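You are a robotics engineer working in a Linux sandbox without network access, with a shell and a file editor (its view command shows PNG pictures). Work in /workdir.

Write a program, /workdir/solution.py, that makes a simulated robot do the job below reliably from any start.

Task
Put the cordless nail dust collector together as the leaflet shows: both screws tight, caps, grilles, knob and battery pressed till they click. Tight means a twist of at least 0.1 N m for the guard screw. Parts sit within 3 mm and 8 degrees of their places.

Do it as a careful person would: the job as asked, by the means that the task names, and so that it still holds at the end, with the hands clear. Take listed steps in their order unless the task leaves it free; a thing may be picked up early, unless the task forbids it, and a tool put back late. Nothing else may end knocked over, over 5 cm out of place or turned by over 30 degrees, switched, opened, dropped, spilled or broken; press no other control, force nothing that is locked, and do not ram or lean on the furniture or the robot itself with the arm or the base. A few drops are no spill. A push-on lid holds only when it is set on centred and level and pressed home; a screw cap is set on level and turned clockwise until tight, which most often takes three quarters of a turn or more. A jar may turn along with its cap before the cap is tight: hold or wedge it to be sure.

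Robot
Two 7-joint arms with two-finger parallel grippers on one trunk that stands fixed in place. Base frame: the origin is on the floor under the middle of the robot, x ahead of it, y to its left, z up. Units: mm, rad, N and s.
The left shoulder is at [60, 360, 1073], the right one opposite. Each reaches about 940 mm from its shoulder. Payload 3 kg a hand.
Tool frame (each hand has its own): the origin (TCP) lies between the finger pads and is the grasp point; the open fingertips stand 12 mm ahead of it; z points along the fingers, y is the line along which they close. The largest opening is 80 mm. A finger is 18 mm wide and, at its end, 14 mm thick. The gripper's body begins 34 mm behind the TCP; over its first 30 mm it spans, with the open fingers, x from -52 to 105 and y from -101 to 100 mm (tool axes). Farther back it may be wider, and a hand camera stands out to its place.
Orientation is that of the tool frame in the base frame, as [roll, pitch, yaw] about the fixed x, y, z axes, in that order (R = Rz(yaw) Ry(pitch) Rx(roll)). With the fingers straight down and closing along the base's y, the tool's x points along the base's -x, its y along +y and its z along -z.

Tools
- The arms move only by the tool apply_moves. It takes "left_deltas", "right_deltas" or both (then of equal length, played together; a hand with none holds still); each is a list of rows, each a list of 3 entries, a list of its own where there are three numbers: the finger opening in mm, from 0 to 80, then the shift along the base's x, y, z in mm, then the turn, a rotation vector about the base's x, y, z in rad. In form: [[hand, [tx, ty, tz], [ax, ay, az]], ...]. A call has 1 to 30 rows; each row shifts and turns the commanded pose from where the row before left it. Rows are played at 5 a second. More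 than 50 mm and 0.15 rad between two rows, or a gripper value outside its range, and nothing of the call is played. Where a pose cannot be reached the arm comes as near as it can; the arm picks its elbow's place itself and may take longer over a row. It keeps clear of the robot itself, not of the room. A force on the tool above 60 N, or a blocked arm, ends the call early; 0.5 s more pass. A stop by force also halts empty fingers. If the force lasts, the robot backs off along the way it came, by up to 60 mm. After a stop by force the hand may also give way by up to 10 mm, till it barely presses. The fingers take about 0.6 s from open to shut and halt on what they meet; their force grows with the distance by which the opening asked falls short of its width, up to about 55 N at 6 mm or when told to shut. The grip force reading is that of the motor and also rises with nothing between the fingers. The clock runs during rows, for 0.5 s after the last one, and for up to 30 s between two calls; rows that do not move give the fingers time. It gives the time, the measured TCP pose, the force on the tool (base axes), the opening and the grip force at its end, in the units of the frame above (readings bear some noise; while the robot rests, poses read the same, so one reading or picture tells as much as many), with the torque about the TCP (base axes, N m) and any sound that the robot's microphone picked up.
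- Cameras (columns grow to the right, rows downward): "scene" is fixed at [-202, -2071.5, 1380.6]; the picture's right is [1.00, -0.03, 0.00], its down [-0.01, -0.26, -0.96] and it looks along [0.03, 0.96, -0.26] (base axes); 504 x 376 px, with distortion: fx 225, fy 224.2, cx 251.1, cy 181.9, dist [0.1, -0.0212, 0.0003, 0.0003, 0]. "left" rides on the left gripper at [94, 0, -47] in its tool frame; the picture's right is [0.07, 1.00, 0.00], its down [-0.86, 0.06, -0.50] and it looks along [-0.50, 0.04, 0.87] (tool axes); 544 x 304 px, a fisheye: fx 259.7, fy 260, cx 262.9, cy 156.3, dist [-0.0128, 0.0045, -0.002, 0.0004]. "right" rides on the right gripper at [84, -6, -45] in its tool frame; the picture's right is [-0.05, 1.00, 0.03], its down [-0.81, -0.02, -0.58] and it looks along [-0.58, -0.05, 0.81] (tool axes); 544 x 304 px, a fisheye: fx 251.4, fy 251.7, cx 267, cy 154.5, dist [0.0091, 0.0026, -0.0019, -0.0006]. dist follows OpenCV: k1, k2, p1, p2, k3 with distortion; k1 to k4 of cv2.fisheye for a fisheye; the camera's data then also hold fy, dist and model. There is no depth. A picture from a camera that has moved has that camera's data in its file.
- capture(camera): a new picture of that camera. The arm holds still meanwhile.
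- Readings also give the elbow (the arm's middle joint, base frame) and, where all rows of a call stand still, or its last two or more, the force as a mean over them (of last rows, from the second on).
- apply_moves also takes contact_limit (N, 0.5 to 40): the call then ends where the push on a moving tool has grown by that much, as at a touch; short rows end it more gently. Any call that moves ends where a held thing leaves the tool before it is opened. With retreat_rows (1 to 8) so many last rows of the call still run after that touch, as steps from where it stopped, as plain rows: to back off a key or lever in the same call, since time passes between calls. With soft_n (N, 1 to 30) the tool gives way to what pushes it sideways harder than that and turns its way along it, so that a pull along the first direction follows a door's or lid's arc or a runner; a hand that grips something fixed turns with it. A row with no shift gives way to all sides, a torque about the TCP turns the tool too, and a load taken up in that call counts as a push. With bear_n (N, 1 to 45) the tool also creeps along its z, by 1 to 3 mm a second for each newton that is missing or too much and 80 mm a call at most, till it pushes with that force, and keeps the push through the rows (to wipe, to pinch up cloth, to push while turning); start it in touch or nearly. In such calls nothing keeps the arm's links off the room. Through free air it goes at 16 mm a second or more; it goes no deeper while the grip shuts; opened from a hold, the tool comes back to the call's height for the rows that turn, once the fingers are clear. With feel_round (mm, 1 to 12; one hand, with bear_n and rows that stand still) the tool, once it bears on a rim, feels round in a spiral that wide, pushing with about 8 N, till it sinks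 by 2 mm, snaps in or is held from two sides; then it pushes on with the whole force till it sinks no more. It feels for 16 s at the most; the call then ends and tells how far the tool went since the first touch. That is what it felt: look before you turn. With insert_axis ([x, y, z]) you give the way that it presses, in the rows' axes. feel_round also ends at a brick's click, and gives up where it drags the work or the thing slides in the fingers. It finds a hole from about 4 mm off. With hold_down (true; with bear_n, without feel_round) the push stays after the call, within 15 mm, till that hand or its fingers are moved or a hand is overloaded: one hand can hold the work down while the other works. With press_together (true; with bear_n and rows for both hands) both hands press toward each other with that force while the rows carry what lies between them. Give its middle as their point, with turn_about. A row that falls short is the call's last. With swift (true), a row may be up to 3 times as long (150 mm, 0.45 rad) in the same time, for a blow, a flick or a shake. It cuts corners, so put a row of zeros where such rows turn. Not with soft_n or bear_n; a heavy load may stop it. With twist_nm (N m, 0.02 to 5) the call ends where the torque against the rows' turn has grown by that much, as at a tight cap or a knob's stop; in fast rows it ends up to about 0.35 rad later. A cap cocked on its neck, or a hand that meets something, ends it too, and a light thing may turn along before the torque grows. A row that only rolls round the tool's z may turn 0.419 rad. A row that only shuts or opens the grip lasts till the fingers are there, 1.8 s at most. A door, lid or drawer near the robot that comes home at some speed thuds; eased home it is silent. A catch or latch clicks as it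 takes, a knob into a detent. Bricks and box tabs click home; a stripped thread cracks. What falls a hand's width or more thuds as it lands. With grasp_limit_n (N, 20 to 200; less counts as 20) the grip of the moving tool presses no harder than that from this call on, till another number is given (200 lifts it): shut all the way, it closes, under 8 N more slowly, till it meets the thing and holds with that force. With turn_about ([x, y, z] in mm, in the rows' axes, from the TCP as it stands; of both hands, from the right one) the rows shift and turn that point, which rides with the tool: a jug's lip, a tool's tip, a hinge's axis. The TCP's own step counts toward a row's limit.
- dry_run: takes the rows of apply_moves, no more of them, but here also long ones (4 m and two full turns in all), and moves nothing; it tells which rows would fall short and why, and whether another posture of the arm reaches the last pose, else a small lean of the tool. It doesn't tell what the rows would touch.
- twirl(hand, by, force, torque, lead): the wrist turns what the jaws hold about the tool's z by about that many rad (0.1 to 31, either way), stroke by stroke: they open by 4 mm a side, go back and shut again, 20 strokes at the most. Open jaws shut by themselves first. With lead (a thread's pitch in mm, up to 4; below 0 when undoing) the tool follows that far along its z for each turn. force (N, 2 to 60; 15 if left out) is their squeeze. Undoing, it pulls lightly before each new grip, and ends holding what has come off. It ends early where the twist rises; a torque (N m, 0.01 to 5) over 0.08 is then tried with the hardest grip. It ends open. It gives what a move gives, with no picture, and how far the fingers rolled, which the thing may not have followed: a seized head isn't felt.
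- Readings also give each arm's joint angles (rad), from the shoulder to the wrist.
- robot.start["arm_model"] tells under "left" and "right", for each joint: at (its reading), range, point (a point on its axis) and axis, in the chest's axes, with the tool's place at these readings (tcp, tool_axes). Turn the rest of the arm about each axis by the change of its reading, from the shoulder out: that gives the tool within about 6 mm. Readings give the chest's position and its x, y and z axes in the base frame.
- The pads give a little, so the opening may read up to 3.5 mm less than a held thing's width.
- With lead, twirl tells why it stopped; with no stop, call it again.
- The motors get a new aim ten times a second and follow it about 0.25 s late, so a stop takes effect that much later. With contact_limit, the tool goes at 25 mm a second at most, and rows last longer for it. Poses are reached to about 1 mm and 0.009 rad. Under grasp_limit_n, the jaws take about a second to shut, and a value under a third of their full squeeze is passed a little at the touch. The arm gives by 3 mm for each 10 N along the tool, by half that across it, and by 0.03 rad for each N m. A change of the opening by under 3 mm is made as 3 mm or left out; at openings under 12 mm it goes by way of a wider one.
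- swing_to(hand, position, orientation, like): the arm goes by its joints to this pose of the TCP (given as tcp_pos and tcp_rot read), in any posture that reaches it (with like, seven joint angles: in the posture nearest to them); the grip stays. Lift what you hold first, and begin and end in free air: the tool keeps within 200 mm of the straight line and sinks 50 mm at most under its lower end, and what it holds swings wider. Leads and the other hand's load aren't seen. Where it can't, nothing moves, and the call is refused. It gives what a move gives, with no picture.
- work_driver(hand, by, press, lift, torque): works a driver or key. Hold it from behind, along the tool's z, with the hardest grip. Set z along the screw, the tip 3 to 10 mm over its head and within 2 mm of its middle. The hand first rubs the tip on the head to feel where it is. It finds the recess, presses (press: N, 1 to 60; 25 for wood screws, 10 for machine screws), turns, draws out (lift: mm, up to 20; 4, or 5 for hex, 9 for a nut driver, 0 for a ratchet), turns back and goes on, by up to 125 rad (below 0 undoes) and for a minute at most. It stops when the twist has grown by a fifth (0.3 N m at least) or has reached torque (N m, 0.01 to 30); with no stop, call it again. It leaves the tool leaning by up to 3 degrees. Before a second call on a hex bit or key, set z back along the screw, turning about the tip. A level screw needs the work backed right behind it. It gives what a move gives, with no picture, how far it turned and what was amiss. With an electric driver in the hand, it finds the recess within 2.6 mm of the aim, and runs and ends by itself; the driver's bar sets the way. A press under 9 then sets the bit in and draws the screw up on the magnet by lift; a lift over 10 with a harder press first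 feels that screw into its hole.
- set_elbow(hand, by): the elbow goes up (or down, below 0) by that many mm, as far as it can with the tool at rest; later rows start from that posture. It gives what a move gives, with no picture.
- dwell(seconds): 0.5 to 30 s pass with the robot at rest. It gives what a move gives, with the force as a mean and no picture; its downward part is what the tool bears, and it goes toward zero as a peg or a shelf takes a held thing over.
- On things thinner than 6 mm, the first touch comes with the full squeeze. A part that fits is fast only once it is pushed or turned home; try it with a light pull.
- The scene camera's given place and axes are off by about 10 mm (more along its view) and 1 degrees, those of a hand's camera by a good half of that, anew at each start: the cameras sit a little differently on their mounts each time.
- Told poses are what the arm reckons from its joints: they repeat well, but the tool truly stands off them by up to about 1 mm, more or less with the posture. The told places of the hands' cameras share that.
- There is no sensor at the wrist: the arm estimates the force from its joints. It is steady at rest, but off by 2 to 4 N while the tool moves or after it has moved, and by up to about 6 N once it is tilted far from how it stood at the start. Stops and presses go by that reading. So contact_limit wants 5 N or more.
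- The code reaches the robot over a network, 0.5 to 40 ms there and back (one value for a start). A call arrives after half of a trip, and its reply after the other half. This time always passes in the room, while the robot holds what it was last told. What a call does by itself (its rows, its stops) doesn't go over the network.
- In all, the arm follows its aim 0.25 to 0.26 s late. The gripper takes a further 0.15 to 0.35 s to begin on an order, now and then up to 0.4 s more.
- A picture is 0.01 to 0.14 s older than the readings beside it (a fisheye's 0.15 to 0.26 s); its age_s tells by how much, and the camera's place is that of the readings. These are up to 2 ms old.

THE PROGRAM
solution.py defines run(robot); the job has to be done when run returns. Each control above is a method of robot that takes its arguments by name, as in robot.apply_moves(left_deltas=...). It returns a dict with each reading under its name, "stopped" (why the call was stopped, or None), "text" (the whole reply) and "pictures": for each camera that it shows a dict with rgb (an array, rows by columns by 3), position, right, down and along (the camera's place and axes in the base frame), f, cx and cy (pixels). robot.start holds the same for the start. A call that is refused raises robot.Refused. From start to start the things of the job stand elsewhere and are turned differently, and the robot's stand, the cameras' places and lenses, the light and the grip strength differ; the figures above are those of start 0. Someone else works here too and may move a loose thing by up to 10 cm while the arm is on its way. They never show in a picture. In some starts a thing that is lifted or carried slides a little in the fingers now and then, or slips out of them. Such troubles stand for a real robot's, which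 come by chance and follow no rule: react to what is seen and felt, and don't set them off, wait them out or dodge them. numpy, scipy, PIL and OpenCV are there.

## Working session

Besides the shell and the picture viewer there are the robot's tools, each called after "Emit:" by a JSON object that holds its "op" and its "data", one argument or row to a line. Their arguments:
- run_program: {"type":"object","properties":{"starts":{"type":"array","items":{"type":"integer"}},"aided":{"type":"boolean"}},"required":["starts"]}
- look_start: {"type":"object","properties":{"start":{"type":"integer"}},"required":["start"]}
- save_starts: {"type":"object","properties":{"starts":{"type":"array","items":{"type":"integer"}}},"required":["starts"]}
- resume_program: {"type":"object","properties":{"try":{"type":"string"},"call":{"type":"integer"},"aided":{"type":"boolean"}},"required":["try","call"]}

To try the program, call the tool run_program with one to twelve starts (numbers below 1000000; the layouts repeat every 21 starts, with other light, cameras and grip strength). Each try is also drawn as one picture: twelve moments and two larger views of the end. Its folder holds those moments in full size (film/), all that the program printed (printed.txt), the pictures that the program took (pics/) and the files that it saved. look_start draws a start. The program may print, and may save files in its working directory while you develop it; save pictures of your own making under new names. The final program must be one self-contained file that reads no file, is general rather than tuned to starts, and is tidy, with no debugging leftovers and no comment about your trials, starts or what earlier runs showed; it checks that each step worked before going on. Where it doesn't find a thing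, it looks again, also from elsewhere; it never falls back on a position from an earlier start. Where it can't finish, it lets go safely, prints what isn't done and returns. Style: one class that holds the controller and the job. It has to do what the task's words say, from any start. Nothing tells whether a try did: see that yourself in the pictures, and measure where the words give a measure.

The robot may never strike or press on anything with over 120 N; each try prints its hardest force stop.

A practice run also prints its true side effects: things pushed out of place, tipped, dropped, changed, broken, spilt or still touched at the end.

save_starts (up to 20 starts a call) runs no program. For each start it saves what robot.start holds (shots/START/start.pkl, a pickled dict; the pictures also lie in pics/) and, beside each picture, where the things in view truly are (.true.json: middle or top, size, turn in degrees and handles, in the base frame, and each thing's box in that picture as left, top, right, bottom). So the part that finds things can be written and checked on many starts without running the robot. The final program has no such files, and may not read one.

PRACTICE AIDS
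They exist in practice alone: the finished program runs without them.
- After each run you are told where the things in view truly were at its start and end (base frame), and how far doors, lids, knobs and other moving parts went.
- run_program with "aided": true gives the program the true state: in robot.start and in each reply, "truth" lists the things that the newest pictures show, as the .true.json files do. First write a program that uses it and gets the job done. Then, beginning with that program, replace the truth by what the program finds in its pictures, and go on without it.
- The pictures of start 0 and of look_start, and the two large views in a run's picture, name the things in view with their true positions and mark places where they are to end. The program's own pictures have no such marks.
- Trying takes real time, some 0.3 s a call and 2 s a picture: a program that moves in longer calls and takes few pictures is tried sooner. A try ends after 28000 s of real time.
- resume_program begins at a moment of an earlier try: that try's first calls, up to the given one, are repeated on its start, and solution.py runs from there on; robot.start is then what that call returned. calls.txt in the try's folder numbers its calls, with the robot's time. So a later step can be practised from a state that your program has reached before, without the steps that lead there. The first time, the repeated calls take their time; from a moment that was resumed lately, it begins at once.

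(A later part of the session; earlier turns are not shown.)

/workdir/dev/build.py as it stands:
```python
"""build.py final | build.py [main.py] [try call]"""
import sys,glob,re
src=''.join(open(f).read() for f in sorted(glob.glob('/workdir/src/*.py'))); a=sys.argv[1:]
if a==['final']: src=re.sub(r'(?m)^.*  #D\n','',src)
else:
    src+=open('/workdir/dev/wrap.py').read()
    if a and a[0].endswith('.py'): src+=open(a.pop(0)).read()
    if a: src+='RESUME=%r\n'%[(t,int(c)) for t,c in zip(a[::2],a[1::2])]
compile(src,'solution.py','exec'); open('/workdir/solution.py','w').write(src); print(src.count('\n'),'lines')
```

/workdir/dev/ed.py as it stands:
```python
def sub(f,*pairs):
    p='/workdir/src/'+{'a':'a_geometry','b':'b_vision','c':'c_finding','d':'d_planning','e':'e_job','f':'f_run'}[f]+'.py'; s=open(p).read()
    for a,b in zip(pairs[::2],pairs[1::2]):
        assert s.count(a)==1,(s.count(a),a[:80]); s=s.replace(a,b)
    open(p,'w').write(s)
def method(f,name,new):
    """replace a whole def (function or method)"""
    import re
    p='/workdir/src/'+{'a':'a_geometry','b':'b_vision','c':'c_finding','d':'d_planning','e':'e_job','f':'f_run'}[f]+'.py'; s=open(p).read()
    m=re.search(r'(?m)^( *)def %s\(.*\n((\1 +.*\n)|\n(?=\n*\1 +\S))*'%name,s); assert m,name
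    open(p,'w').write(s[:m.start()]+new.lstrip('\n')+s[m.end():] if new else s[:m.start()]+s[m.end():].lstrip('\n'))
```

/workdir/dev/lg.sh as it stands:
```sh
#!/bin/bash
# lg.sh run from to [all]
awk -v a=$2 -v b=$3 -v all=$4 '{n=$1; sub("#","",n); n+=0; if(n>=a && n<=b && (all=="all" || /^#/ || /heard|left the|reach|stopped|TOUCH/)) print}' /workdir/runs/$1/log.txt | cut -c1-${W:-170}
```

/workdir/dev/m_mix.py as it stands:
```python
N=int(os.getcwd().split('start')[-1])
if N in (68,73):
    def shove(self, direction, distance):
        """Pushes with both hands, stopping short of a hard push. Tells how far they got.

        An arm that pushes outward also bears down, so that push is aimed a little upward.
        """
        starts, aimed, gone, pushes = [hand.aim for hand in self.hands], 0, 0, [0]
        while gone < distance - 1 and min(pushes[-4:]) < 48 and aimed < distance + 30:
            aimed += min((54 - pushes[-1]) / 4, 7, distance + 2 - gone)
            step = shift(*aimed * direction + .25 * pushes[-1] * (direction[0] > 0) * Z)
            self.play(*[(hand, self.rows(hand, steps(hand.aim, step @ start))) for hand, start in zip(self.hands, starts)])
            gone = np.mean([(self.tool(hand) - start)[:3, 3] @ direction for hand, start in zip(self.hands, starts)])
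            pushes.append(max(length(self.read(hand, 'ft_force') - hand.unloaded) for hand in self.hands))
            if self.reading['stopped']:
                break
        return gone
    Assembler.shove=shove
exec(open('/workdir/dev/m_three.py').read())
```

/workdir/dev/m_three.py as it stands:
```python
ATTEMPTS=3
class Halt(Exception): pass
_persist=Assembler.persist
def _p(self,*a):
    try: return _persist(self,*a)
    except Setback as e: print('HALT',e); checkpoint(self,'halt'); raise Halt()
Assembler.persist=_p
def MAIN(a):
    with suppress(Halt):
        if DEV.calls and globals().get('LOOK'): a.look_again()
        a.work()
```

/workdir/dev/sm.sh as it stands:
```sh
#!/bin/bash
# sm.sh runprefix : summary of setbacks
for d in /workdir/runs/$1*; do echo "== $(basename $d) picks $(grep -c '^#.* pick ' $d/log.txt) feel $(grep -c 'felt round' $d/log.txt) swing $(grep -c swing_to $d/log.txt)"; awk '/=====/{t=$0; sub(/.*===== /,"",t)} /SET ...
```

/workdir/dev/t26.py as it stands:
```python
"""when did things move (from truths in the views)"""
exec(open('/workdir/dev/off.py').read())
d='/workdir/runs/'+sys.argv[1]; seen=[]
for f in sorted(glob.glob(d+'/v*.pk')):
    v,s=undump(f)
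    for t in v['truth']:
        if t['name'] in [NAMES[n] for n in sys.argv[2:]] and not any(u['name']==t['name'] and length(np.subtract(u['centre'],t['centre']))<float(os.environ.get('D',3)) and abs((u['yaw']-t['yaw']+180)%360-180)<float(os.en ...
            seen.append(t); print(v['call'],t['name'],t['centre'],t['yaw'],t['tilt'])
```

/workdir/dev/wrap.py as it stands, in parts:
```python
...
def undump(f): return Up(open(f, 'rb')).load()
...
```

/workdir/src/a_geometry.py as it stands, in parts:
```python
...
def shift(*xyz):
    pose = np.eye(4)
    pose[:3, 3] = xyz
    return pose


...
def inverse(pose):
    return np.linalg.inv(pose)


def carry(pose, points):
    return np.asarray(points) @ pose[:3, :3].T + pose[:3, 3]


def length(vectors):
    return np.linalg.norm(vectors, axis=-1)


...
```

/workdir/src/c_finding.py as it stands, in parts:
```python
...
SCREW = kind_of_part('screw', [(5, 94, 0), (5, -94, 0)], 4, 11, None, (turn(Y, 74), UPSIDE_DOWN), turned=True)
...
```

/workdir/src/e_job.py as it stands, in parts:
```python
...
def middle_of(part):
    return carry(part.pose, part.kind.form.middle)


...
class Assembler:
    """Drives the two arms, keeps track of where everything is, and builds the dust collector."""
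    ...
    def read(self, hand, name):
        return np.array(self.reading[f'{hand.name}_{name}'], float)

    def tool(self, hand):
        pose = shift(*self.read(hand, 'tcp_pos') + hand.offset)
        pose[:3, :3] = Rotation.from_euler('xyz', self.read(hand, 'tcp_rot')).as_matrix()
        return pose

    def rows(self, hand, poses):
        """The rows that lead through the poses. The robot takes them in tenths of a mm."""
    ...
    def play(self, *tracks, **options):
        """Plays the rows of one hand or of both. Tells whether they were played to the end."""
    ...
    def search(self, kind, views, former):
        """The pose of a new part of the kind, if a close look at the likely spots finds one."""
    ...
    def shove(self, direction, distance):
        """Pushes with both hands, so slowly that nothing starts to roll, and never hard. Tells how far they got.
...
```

```bash
cd /workdir && cat > /tmp/e1.py <<'E'
exec(open('/workdir/dev/ed.py').read())
import re,textwrap
s=open('/workdir/src/e_job.py').read()
old=re.search(r'    def shove\(.*?return gone\n',s,re.S)[0]
open('/workdir/dev/m_mix.py','w').write("N=int(os.getcwd().split('start')[-1])\nif N in (68,73):\n"+old+"    Assembler.shove=shove\nexec(open('/workdir/dev/m_three.py').read())\n")
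method('e','shove','''    def shove(self, direction, distance):
        """Pushes with both hands, so slowly that nothing starts to roll, and never hard. Tells how far they got.

        An arm that pushes outward also bears down, so that push is aimed a little upward.
        """
        starts, way, aimed, gone, pushes = [hand.aim for hand in self.hands], [np.zeros(3)], 0, 0, [0]
        while gone < distance - 1 and min(pushes[-4:]) < 48 and aimed < distance + 30:
            aimed += min((54 - pushes[-1]) / 4, 7, distance + 2 - gone)
            way = np.linspace(way[-1], aimed * direction + .25 * pushes[-1] * (direction[0] > 0) * Z, 12)[1:]
            self.play(*[(hand, self.rows(hand, [shift(*step) @ start for step in way])) for hand, start in zip(self.hands, starts)])
            gone = np.mean([(self.tool(hand) - start)[:3, 3] @ direction for hand, start in zip(self.hands, starts)])
            pushes.append(max(length(self.read(hand, 'ft_force') - hand.unloaded) for hand in self.hands))
            if self.reading['stopped']:
                break
        return gone
''')
E
python3 /tmp/e1.py && grep -n "def shove" -A18 src/e_job.py && python3 dev/build.py dev/m_mix.py
```

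```text
790:    def shove(self, direction, distance):
791-        """Pushes with both hands, so slowly that nothing starts to roll, and never hard. Tells how far they got.
792-
793-        An arm that pushes outward also bears down, so that push is aimed a little upward.
794-        """
795-        starts, way, aimed, gone, pushes = [hand.aim for hand in self.hands], [np.zeros(3)], 0, 0, [0]
796-        while gone < distance - 1 and min(pushes[-4:]) < 48 and aimed < distance + 30:
797-            aimed += min((54 - pushes[-1]) / 4, 7, distance + 2 - gone)
798-            way = np.linspace(way[-1], aimed * direction + .25 * pushes[-1] * (direction[0] > 0) * Z, 12)[1:]
799-            self.play(*[(hand, self.rows(hand, [shift(*step) @ start for step in way])) for hand, start in zip(self.hands, starts)])
800-            gone = np.mean([(self.tool(hand) - start)[:3, 3] @ direction for hand, start in zip(self.hands, starts)])
801-            pushes.append(max(length(self.read(hand, 'ft_force') - hand.unloaded) for hand in self.hands))
802-            if self.reading['stopped']:
803-                break
804-        return gone
805-
806-    def slide_board(self, distance):
807-        """Pushes the board away from the robot, or toward it, by its two blocks."""
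808-        blocks, way = SHAPES['blocks'].solids[::-1], np.sign(distance)
2137 lines
```

Emit:
{"op": "run_program", "data": {
  "starts": [68,69,73,28],
  "aided": true
}}

```text
start 68: the program ran to its end; ended at 1675 s after 979 calls; force stops 0; side effects: none; picture: runs/055_start68/film.png
truly, at the start (base frame, mm): fan guard middle [858.0, 258.0, 752.0], turned -177.0 degrees; fan wheel middle [678.0, 312.0, 749.0], turned -41.0 degrees; filter cartridge middle [851.0, -279.0, 750.0], turned -143.0 degrees; fan wheel middle [721.0, 169.0, 749.0], turned -64.0 degrees; filter cartridge middle [884.0, -379.0, 750.0], turned -143.0 degrees; wrist rest middle [609.0, 205.0, 759.0], turned 128.0 degrees; hub cap middle [781.0, 90.0, 745.0], turned 175.0 degrees; filter grille middle [902.0, -491.0, 746.0], turned 89.0 degrees; hub cap middle [550.0, 219.0, 745.0], turned -138.0 degrees; filter grille middle [775.0, -459.0, 746.0], turned -37.0 degrees; speed knob middle [614.0, -189.0, 748.0], turned 161.0 degrees; battery pack middle [772.0, -341.0, 750.0], turned 138.0 degrees; cross screwdriver middle [651.0, -381.0, 756.0], turned -85.0 degrees; dust collector housing middle [745.0, -82.0, 767.0], turned -85.0 degrees; dust collector board middle [740.0, -82.0, 742.0], turned -85.0 degrees
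truly, at the end (base frame, mm): fan guard middle [747.0, -80.0, 794.0], turned -85.0 degrees; filter cartridge middle [744.0, -39.0, 796.0], turned -86.0 degrees; filter cartridge middle [750.0, -121.0, 796.0], turned -85.0 degrees; wrist rest middle [676.0, -87.0, 790.0], turned 95.0 degrees; guard screw middle [756.0, -174.0, 783.0], turned -150.0 degrees; filter grille middle [750.0, -121.0, 805.0], turned 95.0 degrees; guard screw middle [738.0, 13.0, 783.0], turned 61.0 degrees; filter grille middle [744.0, -39.0, 805.0], turned -86.0 degrees; speed knob middle [804.0, -5.0, 791.0], turned -164.0 degrees; battery pack middle [815.0, -115.0, 781.0], turned 96.0 degrees; cross screwdriver middle [654.0, -383.0, 756.0], turned -85.0 degrees
sim 1675 real 2779 cpu 300 calls 979 rss 532

start 69: the program ran to its end; ended at 1076 s after 411 calls; force stops 0; side effects: dx board hangs over the edge; picture: runs/055_start69/film.png
truly, at the start (base frame, mm): fan guard middle [797.0, 142.0, 752.0], turned 85.0 degrees; fan wheel middle [717.0, 307.0, 749.0], turned 20.0 degrees; filter cartridge middle [808.0, -310.0, 750.0], turned -176.0 degrees; fan wheel middle [561.0, 3.0, 749.0], turned -66.0 degrees; filter cartridge middle [787.0, -422.0, 750.0], turned -79.0 degrees; wrist rest middle [563.0, 181.0, 757.0], turned 94.0 degrees; filter grille middle [817.0, -501.0, 746.0], turned -96.0 degrees; hub cap middle [577.0, -185.0, 745.0], turned -154.0 degrees; guard screw middle [744.0, -513.0, 744.0], turned -2.0 degrees; filter grille middle [698.0, -565.0, 746.0], turned 49.0 degrees; speed knob middle [720.0, -316.0, 748.0], turned 159.0 degrees; battery pack middle [786.0, -565.0, 750.0], turned 164.0 degrees; cross screwdriver middle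 [587.0, -417.0, 756.0], turned -91.0 degrees; dust collector housing middle [714.0, -130.0, 767.0], turned -91.0 degrees; dust collector board middle [709.0, -130.0, 742.0], turned -91.0 degrees
truly, at the end (base frame, mm): fan guard middle [610.0, -126.0, 794.0], turned 89.0 degrees; filter cartridge middle [707.0, -304.0, 750.0], turned -175.0 degrees; filter cartridge middle [690.0, -417.0, 750.0], turned -78.0 degrees; wrist rest middle [572.0, -445.0, 757.0], turned 60.0 degrees; guard screw middle [883.0, -48.0, 732.0], turned -91.0 degrees; filter grille middle [724.0, -495.0, 746.0], turned -95.0 degrees; guard screw middle [653.0, -509.0, 744.0], turned -42.0 degrees; filter grille middle [604.0, -562.0, 746.0], turned 51.0 degrees; speed knob middle [618.0, -312.0, 748.0], turned 160.0 degrees; battery pack middle [693.0, -560.0, 750.0], turned 165.0 degrees; cross screwdriver middle [485.0, -417.0, 756.0], turned -90.0 degrees; dust collector housing middle [605.0, -126.0, 767.0], turned -91.0 degrees
HALT a screw is nowhere to be seen
sim 1076 real 1764 cpu 481 calls 411 rss 539

start 73: the program ran to its end; ended at 1327 s after 765 calls; force stops 1, the hardest at 60 N; side effects: none; picture: runs/055_start73/film.png
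truly, at the start (base frame, mm): fan guard middle [864.0, 233.0, 748.0], turned -2.0 degrees; fan wheel middle [589.0, 34.0, 745.0], turned -23.0 degrees; filter cartridge middle [838.0, -265.0, 745.0], turned -94.0 degrees; fan wheel middle [567.0, 305.0, 745.0], turned 55.0 degrees; filter cartridge middle [689.0, -485.0, 745.0], turned -94.0 degrees; wrist rest middle [691.0, 294.0, 753.0], turned 52.0 degrees; hub cap middle [617.0, 124.0, 741.0], turned 71.0 degrees; filter grille middle [870.0, -483.0, 741.0], turned 105.0 degrees; hub cap middle [767.0, 87.0, 741.0], turned -16.0 degrees; guard screw middle [600.0, -121.0, 740.0], turned -59.0 degrees; filter grille middle [581.0, -184.0, 741.0], turned -81.0 degrees; speed knob middle [740.0, -288.0, 744.0], turned 114.0 degrees; battery pack middle [691.0, -383.0, 746.0], turned 0.0 degrees; cross screwdriver middle [633.0, -382.0, 751.0], turned -88.0 degrees; dust collector housing middle [744.0, -89.0, 762.0], turned -88.0 degrees; dust collector board middle [739.0, -89.0, 738.0], turned -88.0 degrees
truly, at the end (base frame, mm): fan guard middle [748.0, -90.0, 790.0], turned 91.0 degrees; filter cartridge middle [747.0, -50.0, 791.0], turned -89.0 degrees; filter cartridge middle [748.0, -131.0, 791.0], turned -89.0 degrees; wrist rest middle [676.0, -92.0, 785.0], turned 91.0 degrees; guard screw middle [750.0, -185.0, 778.0], turned -124.0 degrees; filter grille middle [748.0, -131.0, 800.0], turned 91.0 degrees; guard screw middle [746.0, 3.0, 778.0], turned 3.0 degrees; filter grille middle [747.0, -50.0, 800.0], turned 92.0 degrees; speed knob middle [810.0, -20.0, 787.0], turned 136.0 degrees; battery pack middle [813.0, -130.0, 777.0], turned 91.0 degrees; cross screwdriver middle [635.0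, -384.0, 751.0], turned -89.0 degrees
sim 1327 real 2244 cpu 191 calls 765 rss 532

start 28: the program ran to its end; ended at 1434 s after 816 calls; force stops 0; side effects: none; picture: runs/055_start28/film.png
truly, at the start (base frame, mm): fan guard middle [829.0, 283.0, 742.0], turned 128.0 degrees; fan wheel middle [688.0, 317.0, 739.0], turned -173.0 degrees; filter cartridge middle [838.0, -253.0, 740.0], turned -109.0 degrees; fan wheel middle [707.0, 224.0, 739.0], turned 7.0 degrees; filter cartridge middle [812.0, -385.0, 740.0], turned -34.0 degrees; wrist rest middle [552.0, 250.0, 741.0], turned 102.0 degrees; hub cap middle [599.0, -27.0, 735.0], turned -106.0 degrees; guard screw middle [587.0, -90.0, 734.0], turned 50.0 degrees; filter grille middle [813.0, -481.0, 735.0], turned -85.0 degrees; hub cap middle [702.0, 88.0, 735.0], turned 120.0 degrees; filter grille middle [692.0, -457.0, 735.0], turned -8.0 degrees; speed knob middle [641.0, -392.0, 738.0], turned 106.0 degrees; battery pack middle [584.0, -210.0, 740.0], turned -180.0 degrees; cross screwdriver middle [602.0, -369.0, 745.0], turned -90.0 degrees; dust collector housing middle [723.0, -80.0, 756.0], turned -90.0 degrees; dust collector board middle [718.0, -80.0, 732.0], turned -90.0 degrees
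truly, at the end (base frame, mm): fan guard middle [729.0, -79.0, 784.0], turned 90.0 degrees; filter cartridge middle [729.0, -38.0, 786.0], turned -90.0 degrees; filter cartridge middle [729.0, -120.0, 786.0], turned 90.0 degrees; wrist rest middle [658.0, -79.0, 779.0], turned -90.0 degrees; guard screw middle [729.0, 15.0, 772.0], turned 76.0 degrees; filter grille middle [729.0, -120.0, 794.0], turned -90.0 degrees; guard screw middle [729.0, -173.0, 772.0], turned -118.0 degrees; filter grille middle [729.0, -38.0, 794.0], turned -90.0 degrees; speed knob middle [793.0, -9.0, 781.0], turned 136.0 degrees; battery pack middle [793.0, -119.0, 771.0], turned 90.0 degrees; cross screwdriver middle [603.0, -371.0, 745.0], turned -90.0 degrees
sim 1434 real 2527 cpu 186 calls 816 rss 524
```

```bash
cd /workdir && python3 dev/build.py final; dev/sm.sh 055; grep -h -B3 "its limit" runs/055_start73/log.txt | cut -c1-200; grep -h "left the tool" runs/055*/log.txt | cut -c1-200; D=1.5 A=8 python3 dev/t26.py 055_start69 screw; W=170 dev/lg.sh 055_start69 30 150 | cut -c1-200
```

```text
2017 lines
== 055_start28 picks 19 feel 2 swing 0
== 055_start68 picks 19 feel 2 swing 0
[fit fan 2] #95 SETBACK it is no longer there
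[fit battery 1] #827 SETBACK it slipped out of the fingers
== 055_start69 picks 7 feel 1 swing 0
[draw the board nearer] #56 SETBACK it slipped out of the fingers
[fit screw 1] #267 SETBACK it is no longer there
[fit screw 1] #343 SETBACK a screw is nowhere to be seen
[fit screw 1] #411 SETBACK a screw is nowhere to be seen
== 055_start73 picks 17 feel 1 swing 0
  654 r n1 t1126/1938 [ 743.9 -130.8  818.5] F [-3. -2. 25.] M0.21 w0.0/37 
  655 r n1 t1126/1940 [ 743.7 -130.6  817.8] F [-3. -2. 30.] M0.24 w0.0/37 
  656 r n1 t1127/1943 [ 743.5 -130.7  817.8] F [-3. -2. 35.] M0.25 w0.0/37 
  657 r n1 t1128/1946 [ 743.7 -132.1  811.6] F [ 0. -2.  0.] M0.04 w0.0/0 heard: snap||stopped in row 1 (right hand): the force on the tool passed its limit at 60 N (the readings are from after the st
  827 r n25 t1411/2373 [ 718.5 -324.6  809.7] F [1. 2. 2.] M0.02 w45.2/0 stopped in row 9 (right hand): the held thing left the tool; the commanded pose is now the measured one
  56 r n30 t172/355 [582.5  73.2 800.1] F [-0.  0. -0.] M0.25 w0.0/25 stopped in row 8 (right hand): the held thing left the tool; the commanded pose is now the measured one
3 guard screw [744.0, -513.0, 744.0] -2.0 74
7 guard screw [871.0, -44.0, 744.0] 25.0 74
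21 guard screw [872.0, -46.0, 744.0] -28.0 72
21 guard screw [744.0, -514.0, 744.0] -42.0 74
133 guard screw [653.0, -509.0, 744.0] -42.0 74
139 guard screw [883.0, -48.0, 732.0] -91.0 75
#31 calibrated left housing@[ 713.4 -130.5  767. ] t0
  34 l n8 t81/106 [653.9 -38.9 794.9] F [1. 1. 0.] M-0.11 w0.0/28 conta=6 TOUCH6
#34 felt left housing@[ 713.4 -130.4  767.4] t0
#34 leaflet [193.2  95.8 -49.9]
#34 find driver 0.75 0 driver@[ 587. -412.  753.] err[-0.1  5.3 -3.4] t87/0
#34 find rest 0.91 0.44 rest@[563. 182. 757.] err[0.2 1.4 0.1] t4/0
#34 find fan 0.72 0.71 fan@[561.   4. 749.] err[-0.4  1.  -0. ] t1/0
#34 find fan 0.71 fan@[717. 309. 749.] err[0.1 1.5 0.3] t2/0
#34 find battery 0.80 battery@[ 786. -563.  749.] err[-0.2  1.5 -0.7] t89/90
#34 find filter 0.81 0.82 filter@[ 787. -421.  750.] err[ 0.2  1.  -0.3] t0/0
#34 find filter 0.82 0.32 filter@[ 808. -309.  750.] err[-0.3  1.3  0.1] t1/0
#34 find guard 0.69 0 guard@[797. 143. 752.] err[ 0.5  1.2 -0.2] t0/0
#34 find grille 0.84 0.80 grille@[ 817. -500.  745.] err[ 0.   1.3 -1.1] t1/0
#34 find grille 0.80 0 grille@[ 698. -563.  745.] err[-0.4  1.6 -1.1] t1/0
#34 find cap 0.89 0.79 cap@[ 577. -184.  744.] err[-0.   1.  -0.5] t0/0
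#34 find cap 0.79 cap@[ 830. -102.  744.] err[-0.3  0.5 -0.6] t0/0
#34 find knob 0.85 0.28 0.25 0.23 0.19 0.18 knob@[ 720. -315.  748.] err[ 0.1  1.1 -0.3] t0/0
#34 find screw
#40 inspect 0.88 screw@[872. -45. 744.] err[-0.2  0.8  0.2] t74/72
#44 inspect 1.05 screw@[ 745. -514.  744.] err[1.1 0.2 0.2] t74/74
#44 ===== find the parts
#44 ===== draw the board nearer
#44 draw 110 [55.5 61.5 59.8 58.6 58.4 59.  28.2 30.1] rest
#49 inspect 0.93 rest@[564. 183. 757.] err[ 0.8  2.1 -0. ] t2/0
#49 plan rest 4.00 right 0 [ -32. -318.  -42.] <[564. 183. 768.] [-0.  0.] 94> <[ 674. -447.  768.] [ 0. -0.] 59>
#52 pick rest right <[564. 183. 768.] [-0.  0.] 94> 0.92 47 [-0.7 -0.8 -0.2] rest@[564. 183. 757.] err[ 0.8  2.1 -0.3] t0/0
  56 r n30 t172/355 [582.5  73.2 800.1] F [-0.  0. -0.] M0.25 w0.0/25 stopped in row 8 (right hand): the held thing left the tool; the commanded pose is now the measured 
#56 SETBACK it slipped out of the fingers
#77 housing 5 0.84 [ 0.1  0.  -0.1  0.1  0.   0.1] housing@[ 713.9 -129.4  766.7] t0
#77 board board@[ 708.9 -129.2  742.2] t0
#77 find driver 0.73 0.72 0.27 driver@[ 587. -412.  752.] err[-0.1  5.2 -3.7] t87/0
#77 find rest 0.94 0.71 0.54 rest@[577. 110. 757.] err[-0.2  1.4  0.2] t1/0
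#77 find fan 0.74 0.73 0.72 0.71 fan@[717. 309. 749.] err[0.1 2.  0.1] t1/0
#77 find fan 0.72 0.71 fan@[561.   4. 749.] err[-0.2  1.1 -0.2] t3/0
#77 find battery 0.82 0.82 battery@[ 786. -563.  749.] err[-0.3  1.6 -1. ] t89/90
#77 find filter 0.82 0.82 0.80 0.80 filter@[ 808. -309.  750.] err[-0.3  1.2 -0.2] t1/0
#77 find filter 0.80 0.80 0.31 filter@[ 787. -421.  750.] err[ 0.1  1.1 -0.5] t0/0
#77 find guard 0.74 0.74 0 guard@[798. 143. 752.] err[ 0.6  1.4 -0.3] t1/0
#77 find grille 0.86 0.86 0.81 0.80 grille@[ 817. -500.  745.] err[-0.   1.4 -1.2] t0/0
#77 find grille 0.81 0.80 0 grille@[ 697. -563.  745.] err[-0.5  1.5 -1.3] t1/0
#77 find cap 0.86 0.86 0.78 0.78 cap@[ 577. -184.  744.] err[-0.1  1.1 -0.8] t0/0
#77 find cap 0.78 0.78 cap@[ 830. -101.  744.] err[-0.3  0.5 -0.8] t0/0
#77 find knob 0.86 0.86 0.35 0.32 0.27 0.25 knob@[ 720. -315.  747.] err[-0.1  1.1 -0.6] t0/0
#77 find screw
#83 inspect 0.95 screw@[872. -45. 744.] err[0.2 0.8 0.2] t74/72
#87 inspect 0.97 screw@[ 745. -514.  744.] err[ 0.7 -0.2  0.2] t74/74
#87 draw 110 [55.4 61.4 59.8 58.6 58.4 59.  28.2 30.1] rest
#92 inspect 0.94 rest@[577. 110. 757.] err[ 0.3  1.4 -0.4] t1/0
#92 plan rest 4.01 right 1 [ -32. -318.  -42.] <[577. 110. 768.] [0. 0.] 90> <[ 674. -446.  768.] [-0.  0.] 59>
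#95 pick rest right <[577. 110. 768.] [0. 0.] 90> 0.92 48 [-0.7  0.3 -0.2] rest@[577. 110. 757.] err[ 0.3  1.4 -0.3] t0/0
#135 housing 5 0.85 [ 4.7  0.4 -0.5  0.1  0.   1.1] housing@[ 606. -126.  766.] err[-0.3  0.7 -0.7] t0/0
#135 slid -112.98
#135 ===== make room
#135 hemmed? filter 0.01 0.01
#135 hemmed? knob 0.00 0.00
#135 hemmed? screw 1.99 1.99
#135 ===== fit fan 1
#135 plan fan 0.48 left 3 direct <[601. 313. 763.] [-10.  -1.] -82> <[ 610. -167.  775.] [-6. -8.] -40>
#135 plan fan 0.48 right 2 direct <[451.   5. 763.] [-9.  4.] 64> <[ 610. -167.  775.] [-6. -8.] 140>
#139 inspect 0.70 fan@[453.   5. 749.] err[-0.9  0.9  0.2] t0/0
#139 plan fan 0.48 right 2 direct <[454.   6. 763.] [-9.  4.] 67> <[ 610. -167.  775.] [-6. -8.] 140>
#141 pick fan right <[454.   6. 763.] [-9.  4.] 67> 0.72 93 [-0.1  0.   0.2] fan@[453.   5. 749.] err[-0.9  0.9  0.2] t0/0
#146 held 0.71 81 [-0.1 -0.1 -0.2] [0.1 0.1 0.1] fan@[ 611. -167.  815.] err[-0.2  0.7  0.4] t0/0
#146 housing 5 0.84 [-0.2  0.6  0.1  0.   0.   0. ] housing@[ 605. -126.  767.] err[-0.5  1.3 -0.2] t0/0
#148 held 0.69 162 [ 0.2  0.  -0.1] [-0.   0.1 -0.1] fan@[ 611. -167.  792.] err[-0.5  1.   0.5] t0/0
#148 housing 5 0.84 [ 0.  -0.  -0.   0.1  0.1  0. ] housing@[ 605. -126.  767.] err[-0.5  1.3 -0.3] t0/0
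#150 lowered [ 0.  -0.3  0.3] of 24.00
```

```bash
cd /workdir && cat src/d_planning.py | sed -n 1,330p
```

```text
# ---------------------------------------------------------------- where a hand can go

SIDE = {'left': 1, 'right': -1}
DOWN = turn(Y, 180)
REACH, FINGERTIP = 12, 12.5
SPARE = 8
CAMERA = np.array([88, 0, -45])
MAP_CORNER, MAP_SIZE = np.array([200, -900]), np.array([1100, 1700])


def sheet(x_from, x_to, half_y, z, step=10):
    return lattice(np.linspace(x_from, x_to, int((x_to - x_from) / step) + 2),
                   np.linspace(-half_y, half_y, int(2 * half_y / step) + 2), [z])


BODY = np.vstack([sheet(-19, 19, 104, -33.5), lattice((-30, 30), spread(100, 14), [-100]),
                  sheet(-52, -24, 17, -44), sheet(-53, -52, 17, -77), sheet(76, 103, 22, -42), sheet(110, 111, 22, -62),
                  lattice((-34, 34), (-88, -60, 60, 88), [-125]),
                  [turn(Z, a)[:3, 0] * 47 - Z * z for a in range(0, 360, 30) for z in (104, 135, 170, 220, 280)]])
FINGER = np.vstack([lattice(spread(9, 3), np.linspace(0, 14.5 + SPARE / 2, 7), [FINGERTIP])]
                   + [lattice(spread(9.5, 4.75), (0, back / 2, back), [z])
                      for z, back in ((5, 20), (-3, 22), (-12, 26), (-24, 30))])


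def finger_points(widths):
    """Points of both fingers, over their way from a little open to shut on the widths."""
    one = FINGER + np.multiply.outer(widths, Y / 2)[..., None, :]
    return np.concatenate([one, one * (1, -1, 1)], -2)


def carry_each(poses, points):
    return points @ poses[:, :3, :3].transpose(0, 2, 1) + poses[:, None, :3, 3]


def make_terrain(things, table):
    """The height of the things over each square mm of the table, as it is and widened by several margins.

    A further layer tells how bad each place is for something to fall on.
    """
    heights = np.full(MAP_SIZE, table, np.float32)
    for form, pose in things:
        back = inverse(pose)
        rise = SLABS @ back[:3, 2] + 1e-9
        for solid in form.solids:
            corners = np.clip(carry(pose, solid.hull)[:, :2] - MAP_CORNER, 0, MAP_SIZE - 2).astype(int)
            window = tuple(slice(a, b + 2) for a, b in zip(corners.min(0), corners.max(0)))
            start = ((np.moveaxis(np.mgrid[window], 0, -1) + MAP_CORNER) @ back[:3, :2].T + back[:3, 3]) @ SLABS.T
            near, far = (solid.low - .5 - start) / rise, (solid.high + .5 - start) / rise
            bottom, top = np.minimum(near, far).max(-1), np.maximum(near, far).min(-1)
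            heights[window] = np.maximum(heights[window], np.where(bottom < top, top, 0))
    relief = heights - np.float32(table + BOARD - TABLE)
    hazard = cv2.blur(np.clip(relief / 15, 0, 1), (30, 30)) + cv2.blur(np.clip(-relief, 0, 4), (80, 80))
    return {'hazard': hazard, **{margin: cv2.dilate(heights, disc(margin)) for margin in (0, 2, 4, 6, 9, 15)}}


def cells(points):
    x, y = ((points[..., axis] - (MAP_CORNER[axis] - .5)).astype(int) for axis in (0, 1))
    return x * MAP_SIZE[1] + y


def headroom(terrain, margin, points):
    """How far the points are above whatever stands within the margin of them."""
    return points[..., 2] - terrain[margin].take(cells(points), mode='clip')


def strain(terrain, shoulder, tools):
    """How awkward the arm's easiest posture is at each pose of the tool; infinite where it has none."""
    roll = np.arange(-195, 106, 7.5)
    sine, cosine = np.sin(np.radians(roll))[:, None], np.cos(np.radians(roll))[:, None]
    x, y, z, place = (tools[:, None, :3, column] for column in range(4))
    outward = -cosine * x - np.sign(shoulder[1]) * sine * y
    wrist = place - 207 * z - 88 * outward
    span, line = length(wrist - shoulder), unit(wrist - shoulder)
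    crook = np.arccos(np.clip((392.8 ** 2 + span ** 2 - 326.6 ** 2) / (2 * 392.8 * span), -1, 1)) + .2116
    ahead, aside = dot(line, z), dot(line, outward)
    opening = np.cos(crook) / np.hypot(ahead, aside)
    room = headroom(terrain, 15, wrist[..., None, :] + lattice((-25, 25), (-25, 25), [0])).min(-1)
    costs = []
    for branch in BOTH:
        bend = np.arctan2(aside, ahead) + branch * np.arccos(np.minimum(opening, 1))
        forearm = np.cos(bend)[..., None] * z + np.sin(bend)[..., None] * outward
        elbow = line * np.cos(crook)[..., None] - forearm
        swivel = angle_between(elbow, Z - line * line[..., 2:])
        winding = angle_between(np.cross(z, outward), np.cross(line, elbow))
        cost = ((swivel / 70) ** 2 + (winding / 150) ** 2 + np.maximum(winding - 105, 0) / 2 + ((roll + 45) / 170) ** 4
                + (np.maximum(span - 665, 0) / 28) ** 2 + 4 * np.maximum(.3 - bend, 0))
        possible = (opening < 1) & (span < 711) & (swivel < 75) & (winding < 145) & (bend > -.3) & (room > 65)
        costs.append(np.where(possible, cost, np.inf).min(1))
    return np.minimum(*costs)


def crowding(terrain, tools, widths):
    """How close the hand comes to things at each pose of the tool; infinite where it would touch."""
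    body, tips = carry_each(tools, BODY), carry_each(tools, finger_points(widths))
    cost = np.zeros(len(tools))
    for penalty, beside_tips, beside_body, below_body in ((np.inf, 2, 6, 1.5), (2.5, 4, 9, 3.5), (.6, 6, 15, 10)):
        cost[headroom(terrain, beside_body, body).min(1) < below_body] += penalty
        cost[headroom(terrain, beside_tips, tips).min(1) < -3] += penalty
    return cost


def appraise(terrain, shoulders, tools, widths, floors=0):
    """For each arm, the cost of each pose of the tool. The fingertips must stay above the floors."""
    costs = np.full((len(shoulders), len(tools)), np.inf)
    lowest = tools[:, 2, 3] - dot(np.abs(tools[:, 2, :3]), np.stack(np.broadcast_arrays(9, widths / 2 + 14, FINGERTIP), -1))
    candidates = np.flatnonzero((tools[:, 2, 2] < -.24) & (np.abs(tools[:, 2, 1]) < .6) & (lowest > floors - .4))
    for batch in np.array_split(candidates, len(candidates) // 1000 + 1):
        cost = crowding(terrain, tools[batch], widths[batch]) + 1.5 * (1 + tools[batch, 2, 2]) + 2 * np.abs(tools[batch, 2, 1])
        batch, cost = batch[np.isfinite(cost)], cost[np.isfinite(cost)]
        for arm, shoulder in enumerate(shoulders):
            costs[arm, batch] = cost + strain(terrain, shoulder, tools[batch])
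    return costs


def way_out(tool):
    """The most upward direction that runs along the fingers' pads."""
    return unit(Z - tool[:3, 1] * tool[2, 1])


def lean_and_yaw(tool):
    """Splits the tool's turn into a lean from straight down and a yaw."""
    lean = unit(np.cross(-Z, tool[:3, 2])) * angle_between(-Z, tool[:3, 2])
    return lean, rotation_of(twist(np.r_[0, 0, 0, -lean]) @ tool @ DOWN)[2]


def easy_yaw(shoulder, point):
    """The yaw at which the wrist is in the middle of its range, with the tool at the point."""
    away = point - shoulder
    return np.degrees(np.arctan2(away[1], away[0])) - 45 * np.sign(shoulder[1])


def route(shoulder, start, goal):
    """Poses from start to goal, along which the wrist turns the way that its range allows."""
    ends = []
    for tool in (start, goal):
        (lean, yaw), middle = lean_and_yaw(tool), easy_yaw(shoulder, tool[:3, 3])
        ends.append(np.r_[tool[:3, 3], lean, (yaw - middle + 180) % 360 - 180 + middle])
    count = int(max(length((ends[1] - ends[0])[:3]) / 42, length((ends[1] - ends[0])[3:]) / 7)) + 1
    return np.array([twist(values) @ turn(Z, values[6]) @ DOWN for values in np.linspace(*ends, 4 * count + 1)])


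def flight(terrain, shoulder, start, goal, points, load, floor):
    """Poses that take the points of the hand and of its load up, over the floor and all things, and down to the goal.

    A load stays low, and over the bare board where it can.
    """
    tools = route(shoulder, start, goal)
    bows = lattice(spread(90, 30), spread(90, 30), [0])[:, None] * np.sin(np.linspace(0, np.pi, len(tools)))[:, None]
    hazards = terrain['hazard'].take(cells(carry_each(tools, load) + bows[:, :, None]), mode='clip').sum(-1) / max(len(load), 1)
    costs = length(bows).max(1) / 15 + dot(hazards[:, 1:] + .15, length(np.diff(tools[:, :3, 3] + bows, axis=1)))
    apart = np.abs(np.subtract.outer(*[np.arange(len(tools))] * 2))
    for bow in bows[[*costs.argsort(), len(bows) // 2]]:
        way = tools.copy()
        way[:, :3, 3] += bow
        swept = carry_each(way, np.vstack([points, load]))
        room = np.minimum(headroom(terrain, 15, swept) - 14, swept[..., 2] - floor).min(1)
        room[[0, -1]] = np.minimum(room[[0, -1]], 0 if len(load) else np.inf)
        needed = (way[:, 2, 3] - room - 9 * np.maximum(apart - (3 if len(load) else 6), 0)).max(1)
        way[:, 2, 3] = needed if len(load) else np.maximum(way[:, 2, 3], needed)
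        if np.isfinite(strain(terrain, shoulder, way[4:-1:4])).all():
            break
    return [way[0]] * int(way[0, 2, 3] > start[2, 3]) + [*way[::4], way[-1], goal]


def steps(start, goal, stride=48., swing=8.4):
    """Evenly spaced poses after start up to goal."""
    change = np.r_[goal[:3, 3] - start[:3, 3], rotation_of(goal @ inverse(start))]
    count = int(max(length(change[:3]) / stride, length(change[3:]) / swing)) + 1
    return [shift(*start[:3, 3]) @ twist(change * k / count) @ shift(*-start[:3, 3]) @ start for k in range(1, count + 1)]


def within_reach(terrain, shoulder, tool):
    """The tool's pose, drawn toward the shoulder until the arm gets there with ease."""
    inward = unit((shoulder - tool[:3, 3]) * (1, 1, 0))
    tools = np.array([shift(*inward * distance) @ tool for distance in range(0, 250, 10)])
    return tools[(strain(terrain, shoulder, tools) + np.arange(len(tools))).argmin()]


def cheapest(costs, choices):
    arm, best = np.unravel_index(costs.argmin(), costs.shape)
    return Record(cost=costs.min(), arm=arm, choice=choices[best])


def viewpoints(terrain, shoulders, target, radius, floor, ridge):
    """An arm, and two poses of its tool side by side from which its camera has a clear, close look at the target.

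    Where the direction of a ridge is given, they stand well to either side of it.
    """
    options = lattice((0, 15, 30), range(0, 360, 20), (0, 15), (.42, .75), np.array([95, 110, 130, 160]) + .8 * radius)
    tools = np.array([shift(*target) @ turn(Y, -lean) @ turn(Z, yaw) @ turn(Y, pitch) @ DOWN
                      @ shift(*distance * (slant * X - Z) - CAMERA) for lean, yaw, pitch, slant, distance in options])
    pairs = [tools @ shift(0, (27 + .3 * radius + 50 * length(ridge)) * side, 0) for side in BOTH]
    sight = carry_each(tools, CAMERA[None])[:, 0] - target
    costs = np.tile(.035 * length(sight) + (angle_between(sight, Z) / 25) ** 2 + 6 * (tools[:, :3, 1] @ ridge) ** 2,
                    (len(shoulders), 1))
    for poses in pairs:
        swept = carry_each(poses, np.vstack([BODY, finger_points(80)]))
        rays = target + (carry_each(poses, CAMERA[None]) - target) * np.linspace(.3, 1, 12)[:, None]
        clear = (headroom(terrain, 15, swept).min(1) > 14) & (swept[..., 2].min(1) > floor)
        costs += np.where(clear, 0, np.inf) + sum(2 * (headroom(terrain, m, rays).min(1) < 0) for m in (0, 9, 15))
        costs += [strain(terrain, shoulder, poses) / 3 for shoulder in shoulders]
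    return cheapest(costs, np.stack(pairs, 1))


def pressing(terrain, shoulders, point, aims):
    """An arm, and a pose of its tool that sets the shut fingertips on the point."""
    options = lattice((0, 8, 16, 26), range(0, 360, 15))
    tools = np.array([shift(*point) @ turn(Z, yaw) @ turn(Y, side * lean) @ shift(-8.5 * side * (lean > 0), 0, REACH) @ DOWN
                      for side in BOTH for lean, yaw in options])
    effort = [length(tools[:, :3, 3] - aim[:3, 3]) / 300 + angle_between(tools[:, :3, 0], aim[:3, 0]) / 120 for aim in aims]
    return cheapest(appraise(terrain, shoulders, tools, np.zeros(len(tools))) + effort + np.tile(options[:, 0], 2) / 8, tools)


def pushing(terrain, shoulder, board, block, way):
    """A pose of the tool that sets the shut fingers beside a block of the board, to push it that way along x."""
    low, high = block.hull.min(0), block.hull.max(0)
    options = lattice((5, 8, 11), spread((high - low)[1] / 2 + 2, 6), range(0, 360, 90))
    sideways, lopsided = options[:, 2] % 180 > 0, np.abs(np.abs(options[:, 1] + (low + high)[1] / 2) - 238)
    tools = np.array([board @ shift((low if way > 0 else high)[0] - way * (gap + 9.5 + 11 * thick), (low + high)[1] / 2 + y,
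                                    BOARD + FINGERTIP + 2.5) @ turn(Z, yaw) @ DOWN for (gap, y, yaw), thick in zip(options, sideways)])
    return cheapest(appraise(terrain, [shoulder], tools, np.zeros(len(tools))) + .1 * options[:, 0] + .02 * lopsided + sideways, tools)


def onlooking(terrain, shoulder, target, busy):
    """Two poses from which a hand watches the target from different sides while the other hand is busy above it."""
    tools = np.array([shift(*target) @ turn(Z, yaw) @ shift(-100, 0, 110) @ turn(Y, -38) @ DOWN for yaw in range(0, 360, 10)])
    points = np.vstack([BODY, finger_points(80)[::5]])
    gaps = np.array([cdist(swept, carry(busy, points)).min() for swept in carry_each(tools, points)])
    costs = appraise(terrain, [shoulder], tools, np.full(len(tools), 80))[0] + np.where(gaps > 45, 100 / gaps, np.inf)
    costs += angle_between(tools[:, :2, 2], (target - shoulder)[:2] - 400 * np.sign(shoulder[1]) * Y[:2]) ** 2 / 2000
    pairs = np.array([(first, (first + apart) % 36) for first in range(36) for apart in (7, 5, 3)])
    return cheapest((costs[pairs].sum(1) + np.tile((0, 1, 5), 36))[None], tools[pairs])


def meeting(terrain, shoulders, place, across):
    """Poses in which two tools face each other at the place. across leads from the first to the second."""
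    tools = [shift(*place) @ turn(Z, heading) @ turn(X, 90 * np.sign(shoulders[0][1])) @ turn(Z, roll)
             for heading in spread(30, 15) for roll in range(0, 360, 15)]
    pairs = np.array([(tool, tool @ across @ spin) for tool in tools for spin in HALF_TURNS])
    return cheapest(sum(strain(terrain, shoulder, pairs[:, arm] @ shift(0, 0, -back))
                        for arm, shoulder in enumerate(shoulders) for back in (0, 90))[None], pairs)


# ---------------------------------------------------------------- how to hold and move a part

def grip(tool, width, cost, seats=True):
    """A way to hold a part, with the camera on either side. seats: it is exact enough to seat the part."""
    return [Record(tool=tool @ DOWN @ turn(Z, a), width=width, cost=cost, seats=seats) for a in (0, 180)]


def leaning_grips(width, floor, leans, frame=np.eye(4), cost=0.):
    """Grips across the part's axis, leaning toward x, with the fingers' low corner at the floor."""
    corners = np.interp(leans, (0, 15, 30, 45, 70), (9, 7, 5, 4.5, -1))
    return [g for lean, corner in zip(leans, corners) for g in
            grip(frame @ shift(corner, 0, floor) @ turn(Y, lean) @ shift(-9, 0, FINGERTIP), width, cost + min(lean, 30) / 25)]


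def tumbling_grips(width, height, floor):
    leans = (0, 10, 20, 32, 44, 56, 68)
    return (leaning_grips(width, floor, leans) + leaning_grips(width, floor, leans, shift(0, 0, height) @ UPSIDE_DOWN)
            + grip(shift(FINGERTIP - 6, 0, height / 2) @ ON_SIDE, width, 1.5))


GRIPS = {
    'fan': leaning_grips(18, 9, (0, 10, 20, 32)),
    'cap': tumbling_grips(17, 10, 1.3),
    'guard': leaning_grips(8, 11, (0, 10, 20, 32, 42)),
    'screw': leaning_grips(11, 11.2, [0]) + grip(shift(-4.6, 0, 8.8) @ turn(Y, 74) @ shift(-9, 0, FINGERTIP), 11, 1) + [
        g for yaw in range(0, 360, 18) for lean, corner in ((0, 9), (10, 5), (32, 4)) for g in
        grip(turn(Y, -74) @ shift(10, 0, -2) @ turn(Z, yaw) @ shift(corner, 0, 0) @ turn(Y, lean)
             @ shift(-9, 0, FINGERTIP), 11 + 5 * abs(np.sin(np.radians(yaw))),
             5.6 - .4 * corner + 3 * abs(np.sin(np.radians(yaw))), False)]
    + leaning_grips(11, .8, (0, 15, 26, 38, 48), shift(0, 0, 15) @ UPSIDE_DOWN @ shift(-3.5, 0, 0)),
    'filter': leaning_grips(70, 9.5, (0, 10, 20, 32, 42), turn(Z, 90)) + leaning_grips(50, 6, (0, 10, 20, 32, 42)),
    'grille': leaning_grips(56, 4.5, (0, 10, 20, 32, 42)) + leaning_grips(76, 3, (0, 10, 20, 32, 42), turn(Z, 90), 4),
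    'battery': leaning_grips(60, 30, (0, 10, 20, 32, 45, 58, 70, 76)) + grip(shift(7, 0, 23) @ ON_SIDE, 60, 0, False)
    + grip(shift(7, 0, 23) @ ON_SIDE @ turn(Z, 90), 46, 0, False) + leaning_grips(20, 30, (0, 15, 30), turn(Z, 90)),
    'knob': tumbling_grips(26, 16, 4),
    'rest': [g for roll, width in ((0, 34), (90, 24), (180, 34)) for depth in (18, 10) for y in (0, 20, -20) if y or roll < 180
             for yaw, leans in ((90, (0, 15)), (-90, [15])) for g in
             leaning_grips(width, 29 - width / 2 - depth, leans, shift(0, y, 21) @ turn(Y, roll) @ turn(Z, yaw), (abs(y) + 18 - depth) / 15)],
    'driver': [g for lean in (50, 56, 62) for z in (166, 172) for g in
               grip(shift(0, 0, z) @ turn(Y, -lean) @ shift(0, 0, 3), 33, (lean - 50) / 8)[:1]]
    + [g for lean in (70, 90, 110) for z, width in ((114, 27), (150, 32), (170, 33)) for g in
       grip(shift(0, 0, z) @ turn(Y, -lean) @ shift(0, 0, 5), width, (abs(lean - 90) + abs(z - 150)) / 20, False)],
}
TOPPLING = {'cap': (0, 10, -10, 20, -20), 'knob': (0, 10, -10, 20, -20), 'battery': (0, 7, -7), 'rest': (0, 15, -15, 31, -31),
            'screw': (0, 30, 40)}
RELAY_COST = 4
HALF_TURNS = np.array([turn(Z, 0), turn(Z, 180)])


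def free_spots(terrain, board, count=12):
    """The middles of the widest bare patches of the board, except behind the housing."""
    points = carry(board, lattice(np.arange(-174, 166, 2), spread(444, 2), [BOARD])).reshape(170, -1, 3)
    room = cv2.distanceTransform((np.abs(headroom(terrain, 0, points)) < 2.5).astype(np.uint8), cv2.DIST_L2, 5) * 2
    room[130:, 130:-130] = 0
    spots = []
    while len(spots) < count and room.max() > 24:
        spots.append(points[np.unravel_index(room.argmax(), room.shape)])
        room[length(points - spots[-1]) < 85] = 0
    return spots


def stop(pose, landings=None, cost=0., seat=False):
    """A pose that a part can rest in, and the poses from which it settles there when let go."""
    return Record(pose=pose, landings=landings or [pose], cost=cost, seat=seat)


def relays(kind, terrain, board):
    """The stops on the bare board where the part can be set down and taken anew."""
    stops, level = [], board[2, 3] + BOARD
    for spot, attitude in itertools.product(free_spots(terrain, board, 18), kind.attitudes[:1 if kind is SCREW else None]):
        brink = max(*np.abs(carry(inverse(board), spot)[:2]) - (85, 360), 0) / 25
        for yaw in range(0, 360 if kind.turned or attitude is ON_SIDE else 180, 30 if kind.form.radius < 60 else 15):
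            pose = resting(kind.form, board @ turn(Z, yaw) @ attitude, spot, level)
            footprint = carry(pose, kind.form.sparse) * (1, 1, 0) + level * Z
            if headroom(terrain, 9, footprint).min() > -2.5 and headroom(terrain, 0, footprint).max() < 2.5:
                tilts = TOPPLING.get(kind.name, [0])[:1 if kind is REST and attitude[2, 2] > .99 else None]
                stops.append(stop(pose, [resting(kind.form, pose @ turn(Y, a), spot, level) for a in tilts],
                                  RELAY_COST + (headroom(terrain, 15, footprint).min() < -2.5) + brink))
    return stops


def holds(kind, terrain, shoulders, groups, spins):
    """For each group of a part's poses, each arm and each grip: the least cost, and the pose that has it."""
    grips = GRIPS[kind.name]
    poses = np.array([pose @ spin for group in groups for pose in group for spin in spins])
```

```bash
cd /workdir && for r in 046_start6 047_start27 051_start48; do echo $r; D=1.5 A=8 python3 dev/t26.py $r screw | head -7; done; cat > dev/t57.py <<'E'
"""where do screws lie relative to the board at the start of each logged run"""
exec(open('/workdir/dev/off.py').read())
seen=set()
for d in sorted(glob.glob('/workdir/runs/0[45]*')):
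    n=int(d.split('start')[1]); 
    if n in seen or not os.path.exists(d+'/log.txt'): continue
    m=re.search(r'#(\d+) ===== draw',open(d+'/log.txt').read())
    if not m: continue
    try: s=undump(d+'/ck%04d.pk'%int(m[1]))
    except Exception as e: continue
    seen.add(n); print('L%02d'%(n%21),n,*[carry(inverse(s['board']),middle_of(p))[:2].round() for p in sorted(s['parts'],key=lambda p:middle_of(p)[1]) if p.kind is SCREW])
E
python3 dev/t57.py | sort
```

```text
046_start6
3 guard screw [743.0, -513.0, 744.0] -2.0 74
7 guard screw [869.0, -45.0, 744.0] 26.0 74
21 guard screw [870.0, -46.0, 744.0] -15.0 74
21 guard screw [743.0, -514.0, 744.0] -42.0 74
56 guard screw [766.0, -42.0, 744.0] -15.0 74
56 guard screw [643.0, -510.0, 744.0] -42.0 74
195 guard screw [616.0, -34.0, 824.0] 97.0 2
047_start27
3 guard screw [744.0, -513.0, 744.0] -2.0 74
7 guard screw [871.0, -44.0, 744.0] 25.0 74
21 guard screw [872.0, -46.0, 744.0] -27.0 72
21 guard screw [744.0, -514.0, 744.0] -42.0 74
55 guard screw [859.0, -50.0, 732.0] -87.0 75
55 guard screw [636.0, -511.0, 744.0] -42.0 74
188 guard screw [613.0, -34.0, 824.0] 95.0 6
051_start48
3 guard screw [744.0, -513.0, 744.0] -2.0 74
7 guard screw [870.0, -44.0, 744.0] 25.0 74
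21 guard screw [871.0, -45.0, 744.0] -15.0 74
21 guard screw [744.0, -514.0, 744.0] -42.0 74
90 guard screw [764.0, -40.0, 744.0] -13.0 73
90 guard screw [643.0, -511.0, 744.0] -42.0 74
215 guard screw [614.0, -34.0, 824.0] 90.0 3
L00 21 [  74. -384.] [ 111. -108.]
L00 42 [  76. -383.] [ 111. -108.]
L01 1 [-114.  -99.] [-192.  -20.]
L01 22 [-117.  -96.] [-192.  -20.]
L01 43 [-117. -101.] [-193.  -20.]
L02 2 [ 152. -283.] [ -84. -154.]
L02 23 [ 156. -278.] [ -83. -153.]
L02 44 [ 154. -283.] [ -84. -154.]
L03 24 [132.  41.] [-148.   62.]
L03 3 [ 264. -192.] [-147.   62.]
L03 45 [134.  43.] [-147.   63.]
L04 25 [ -44. -324.] [ -50. -287.]
L04 46 [ -47. -323.] [ -51. -287.]
L05 47 [  58. -146.] [124. -47.]
L05 5 [  58. -147.] [123. -46.]
L05 68 [  59. -145.] [123. -46.]
L06 27 [  39. -383.] [155.  88.]
L06 48 [  39. -383.] [155.  89.]
L06 6 [  38. -383.] [154.  89.]
L06 69 [  41. -383.] [156.  88.]
L07 28 [123. -47.] [-135.  -11.]
L07 49 [124. -47.] [-135.  -11.]
L07 7 [125. -45.] [-135.  -11.]
L07 70 [124. -46.] [-136.  -11.]
L08 29 [ -34. -310.] [ -64. -277.]
L08 50 [ -33. -309.] [ -62. -278.]
L08 8 [ -35. -310.] [ -65. -277.]
L09 30 [ -33. -292.] [  65. -179.]
L09 51 [ -33. -292.] [  65. -179.]
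L09 9 [ -32. -293.] [  66. -178.]
L10 10 [  23. -147.] [-145.  -27.]
L10 31 [  23. -147.] [-146.  -28.]
L10 52 [  21. -146.] [-144.  -29.]
L10 73 [  21. -147.] [-145.  -28.]
L11 11 [  36. -204.] [-154.   46.]
L11 53 [  35. -204.] [-154.   45.]
L12 12 [ -49. -468.] [-148. -120.]
L12 33 [ -49. -468.] [-146. -122.]
L12 54 [ -48. -471.] [-148. -121.]
L13 13 [ 154. -405.] [  96. -341.]
L13 55 [ 154. -404.] [  96. -341.]
L14 14 [-118. -148.] [-148. -101.]
L14 56 [-118. -147.] [-149. -101.]
L15 15 [ -69. -330.] [ -76. -216.]
L15 36 [ -70. -331.] [ -77. -216.]
L15 57 [ -69. -332.] [ -78. -217.]
L16 16 [  42. -277.] [126.  20.]
L16 37 [  43. -278.] [125.  20.]
L16 58 [  42. -278.] [126.  20.]
L17 17 [  -2. -350.] [-145. -121.]
L17 38 [   0. -349.] [-145. -121.]
L17 59 [  -1. -350.] [-144. -121.]
L18 18 [  33. -380.] [ 176. -273.]
L18 39 [  33. -380.] [ 172. -275.]
L19 19 [  44. -336.] [145.  32.]
L20 20 [-192.   29.] [121.  13.]
L20 41 [-184.   29.] [123.  14.]
L20 62 [-195.   20.] [121.  13.]
```

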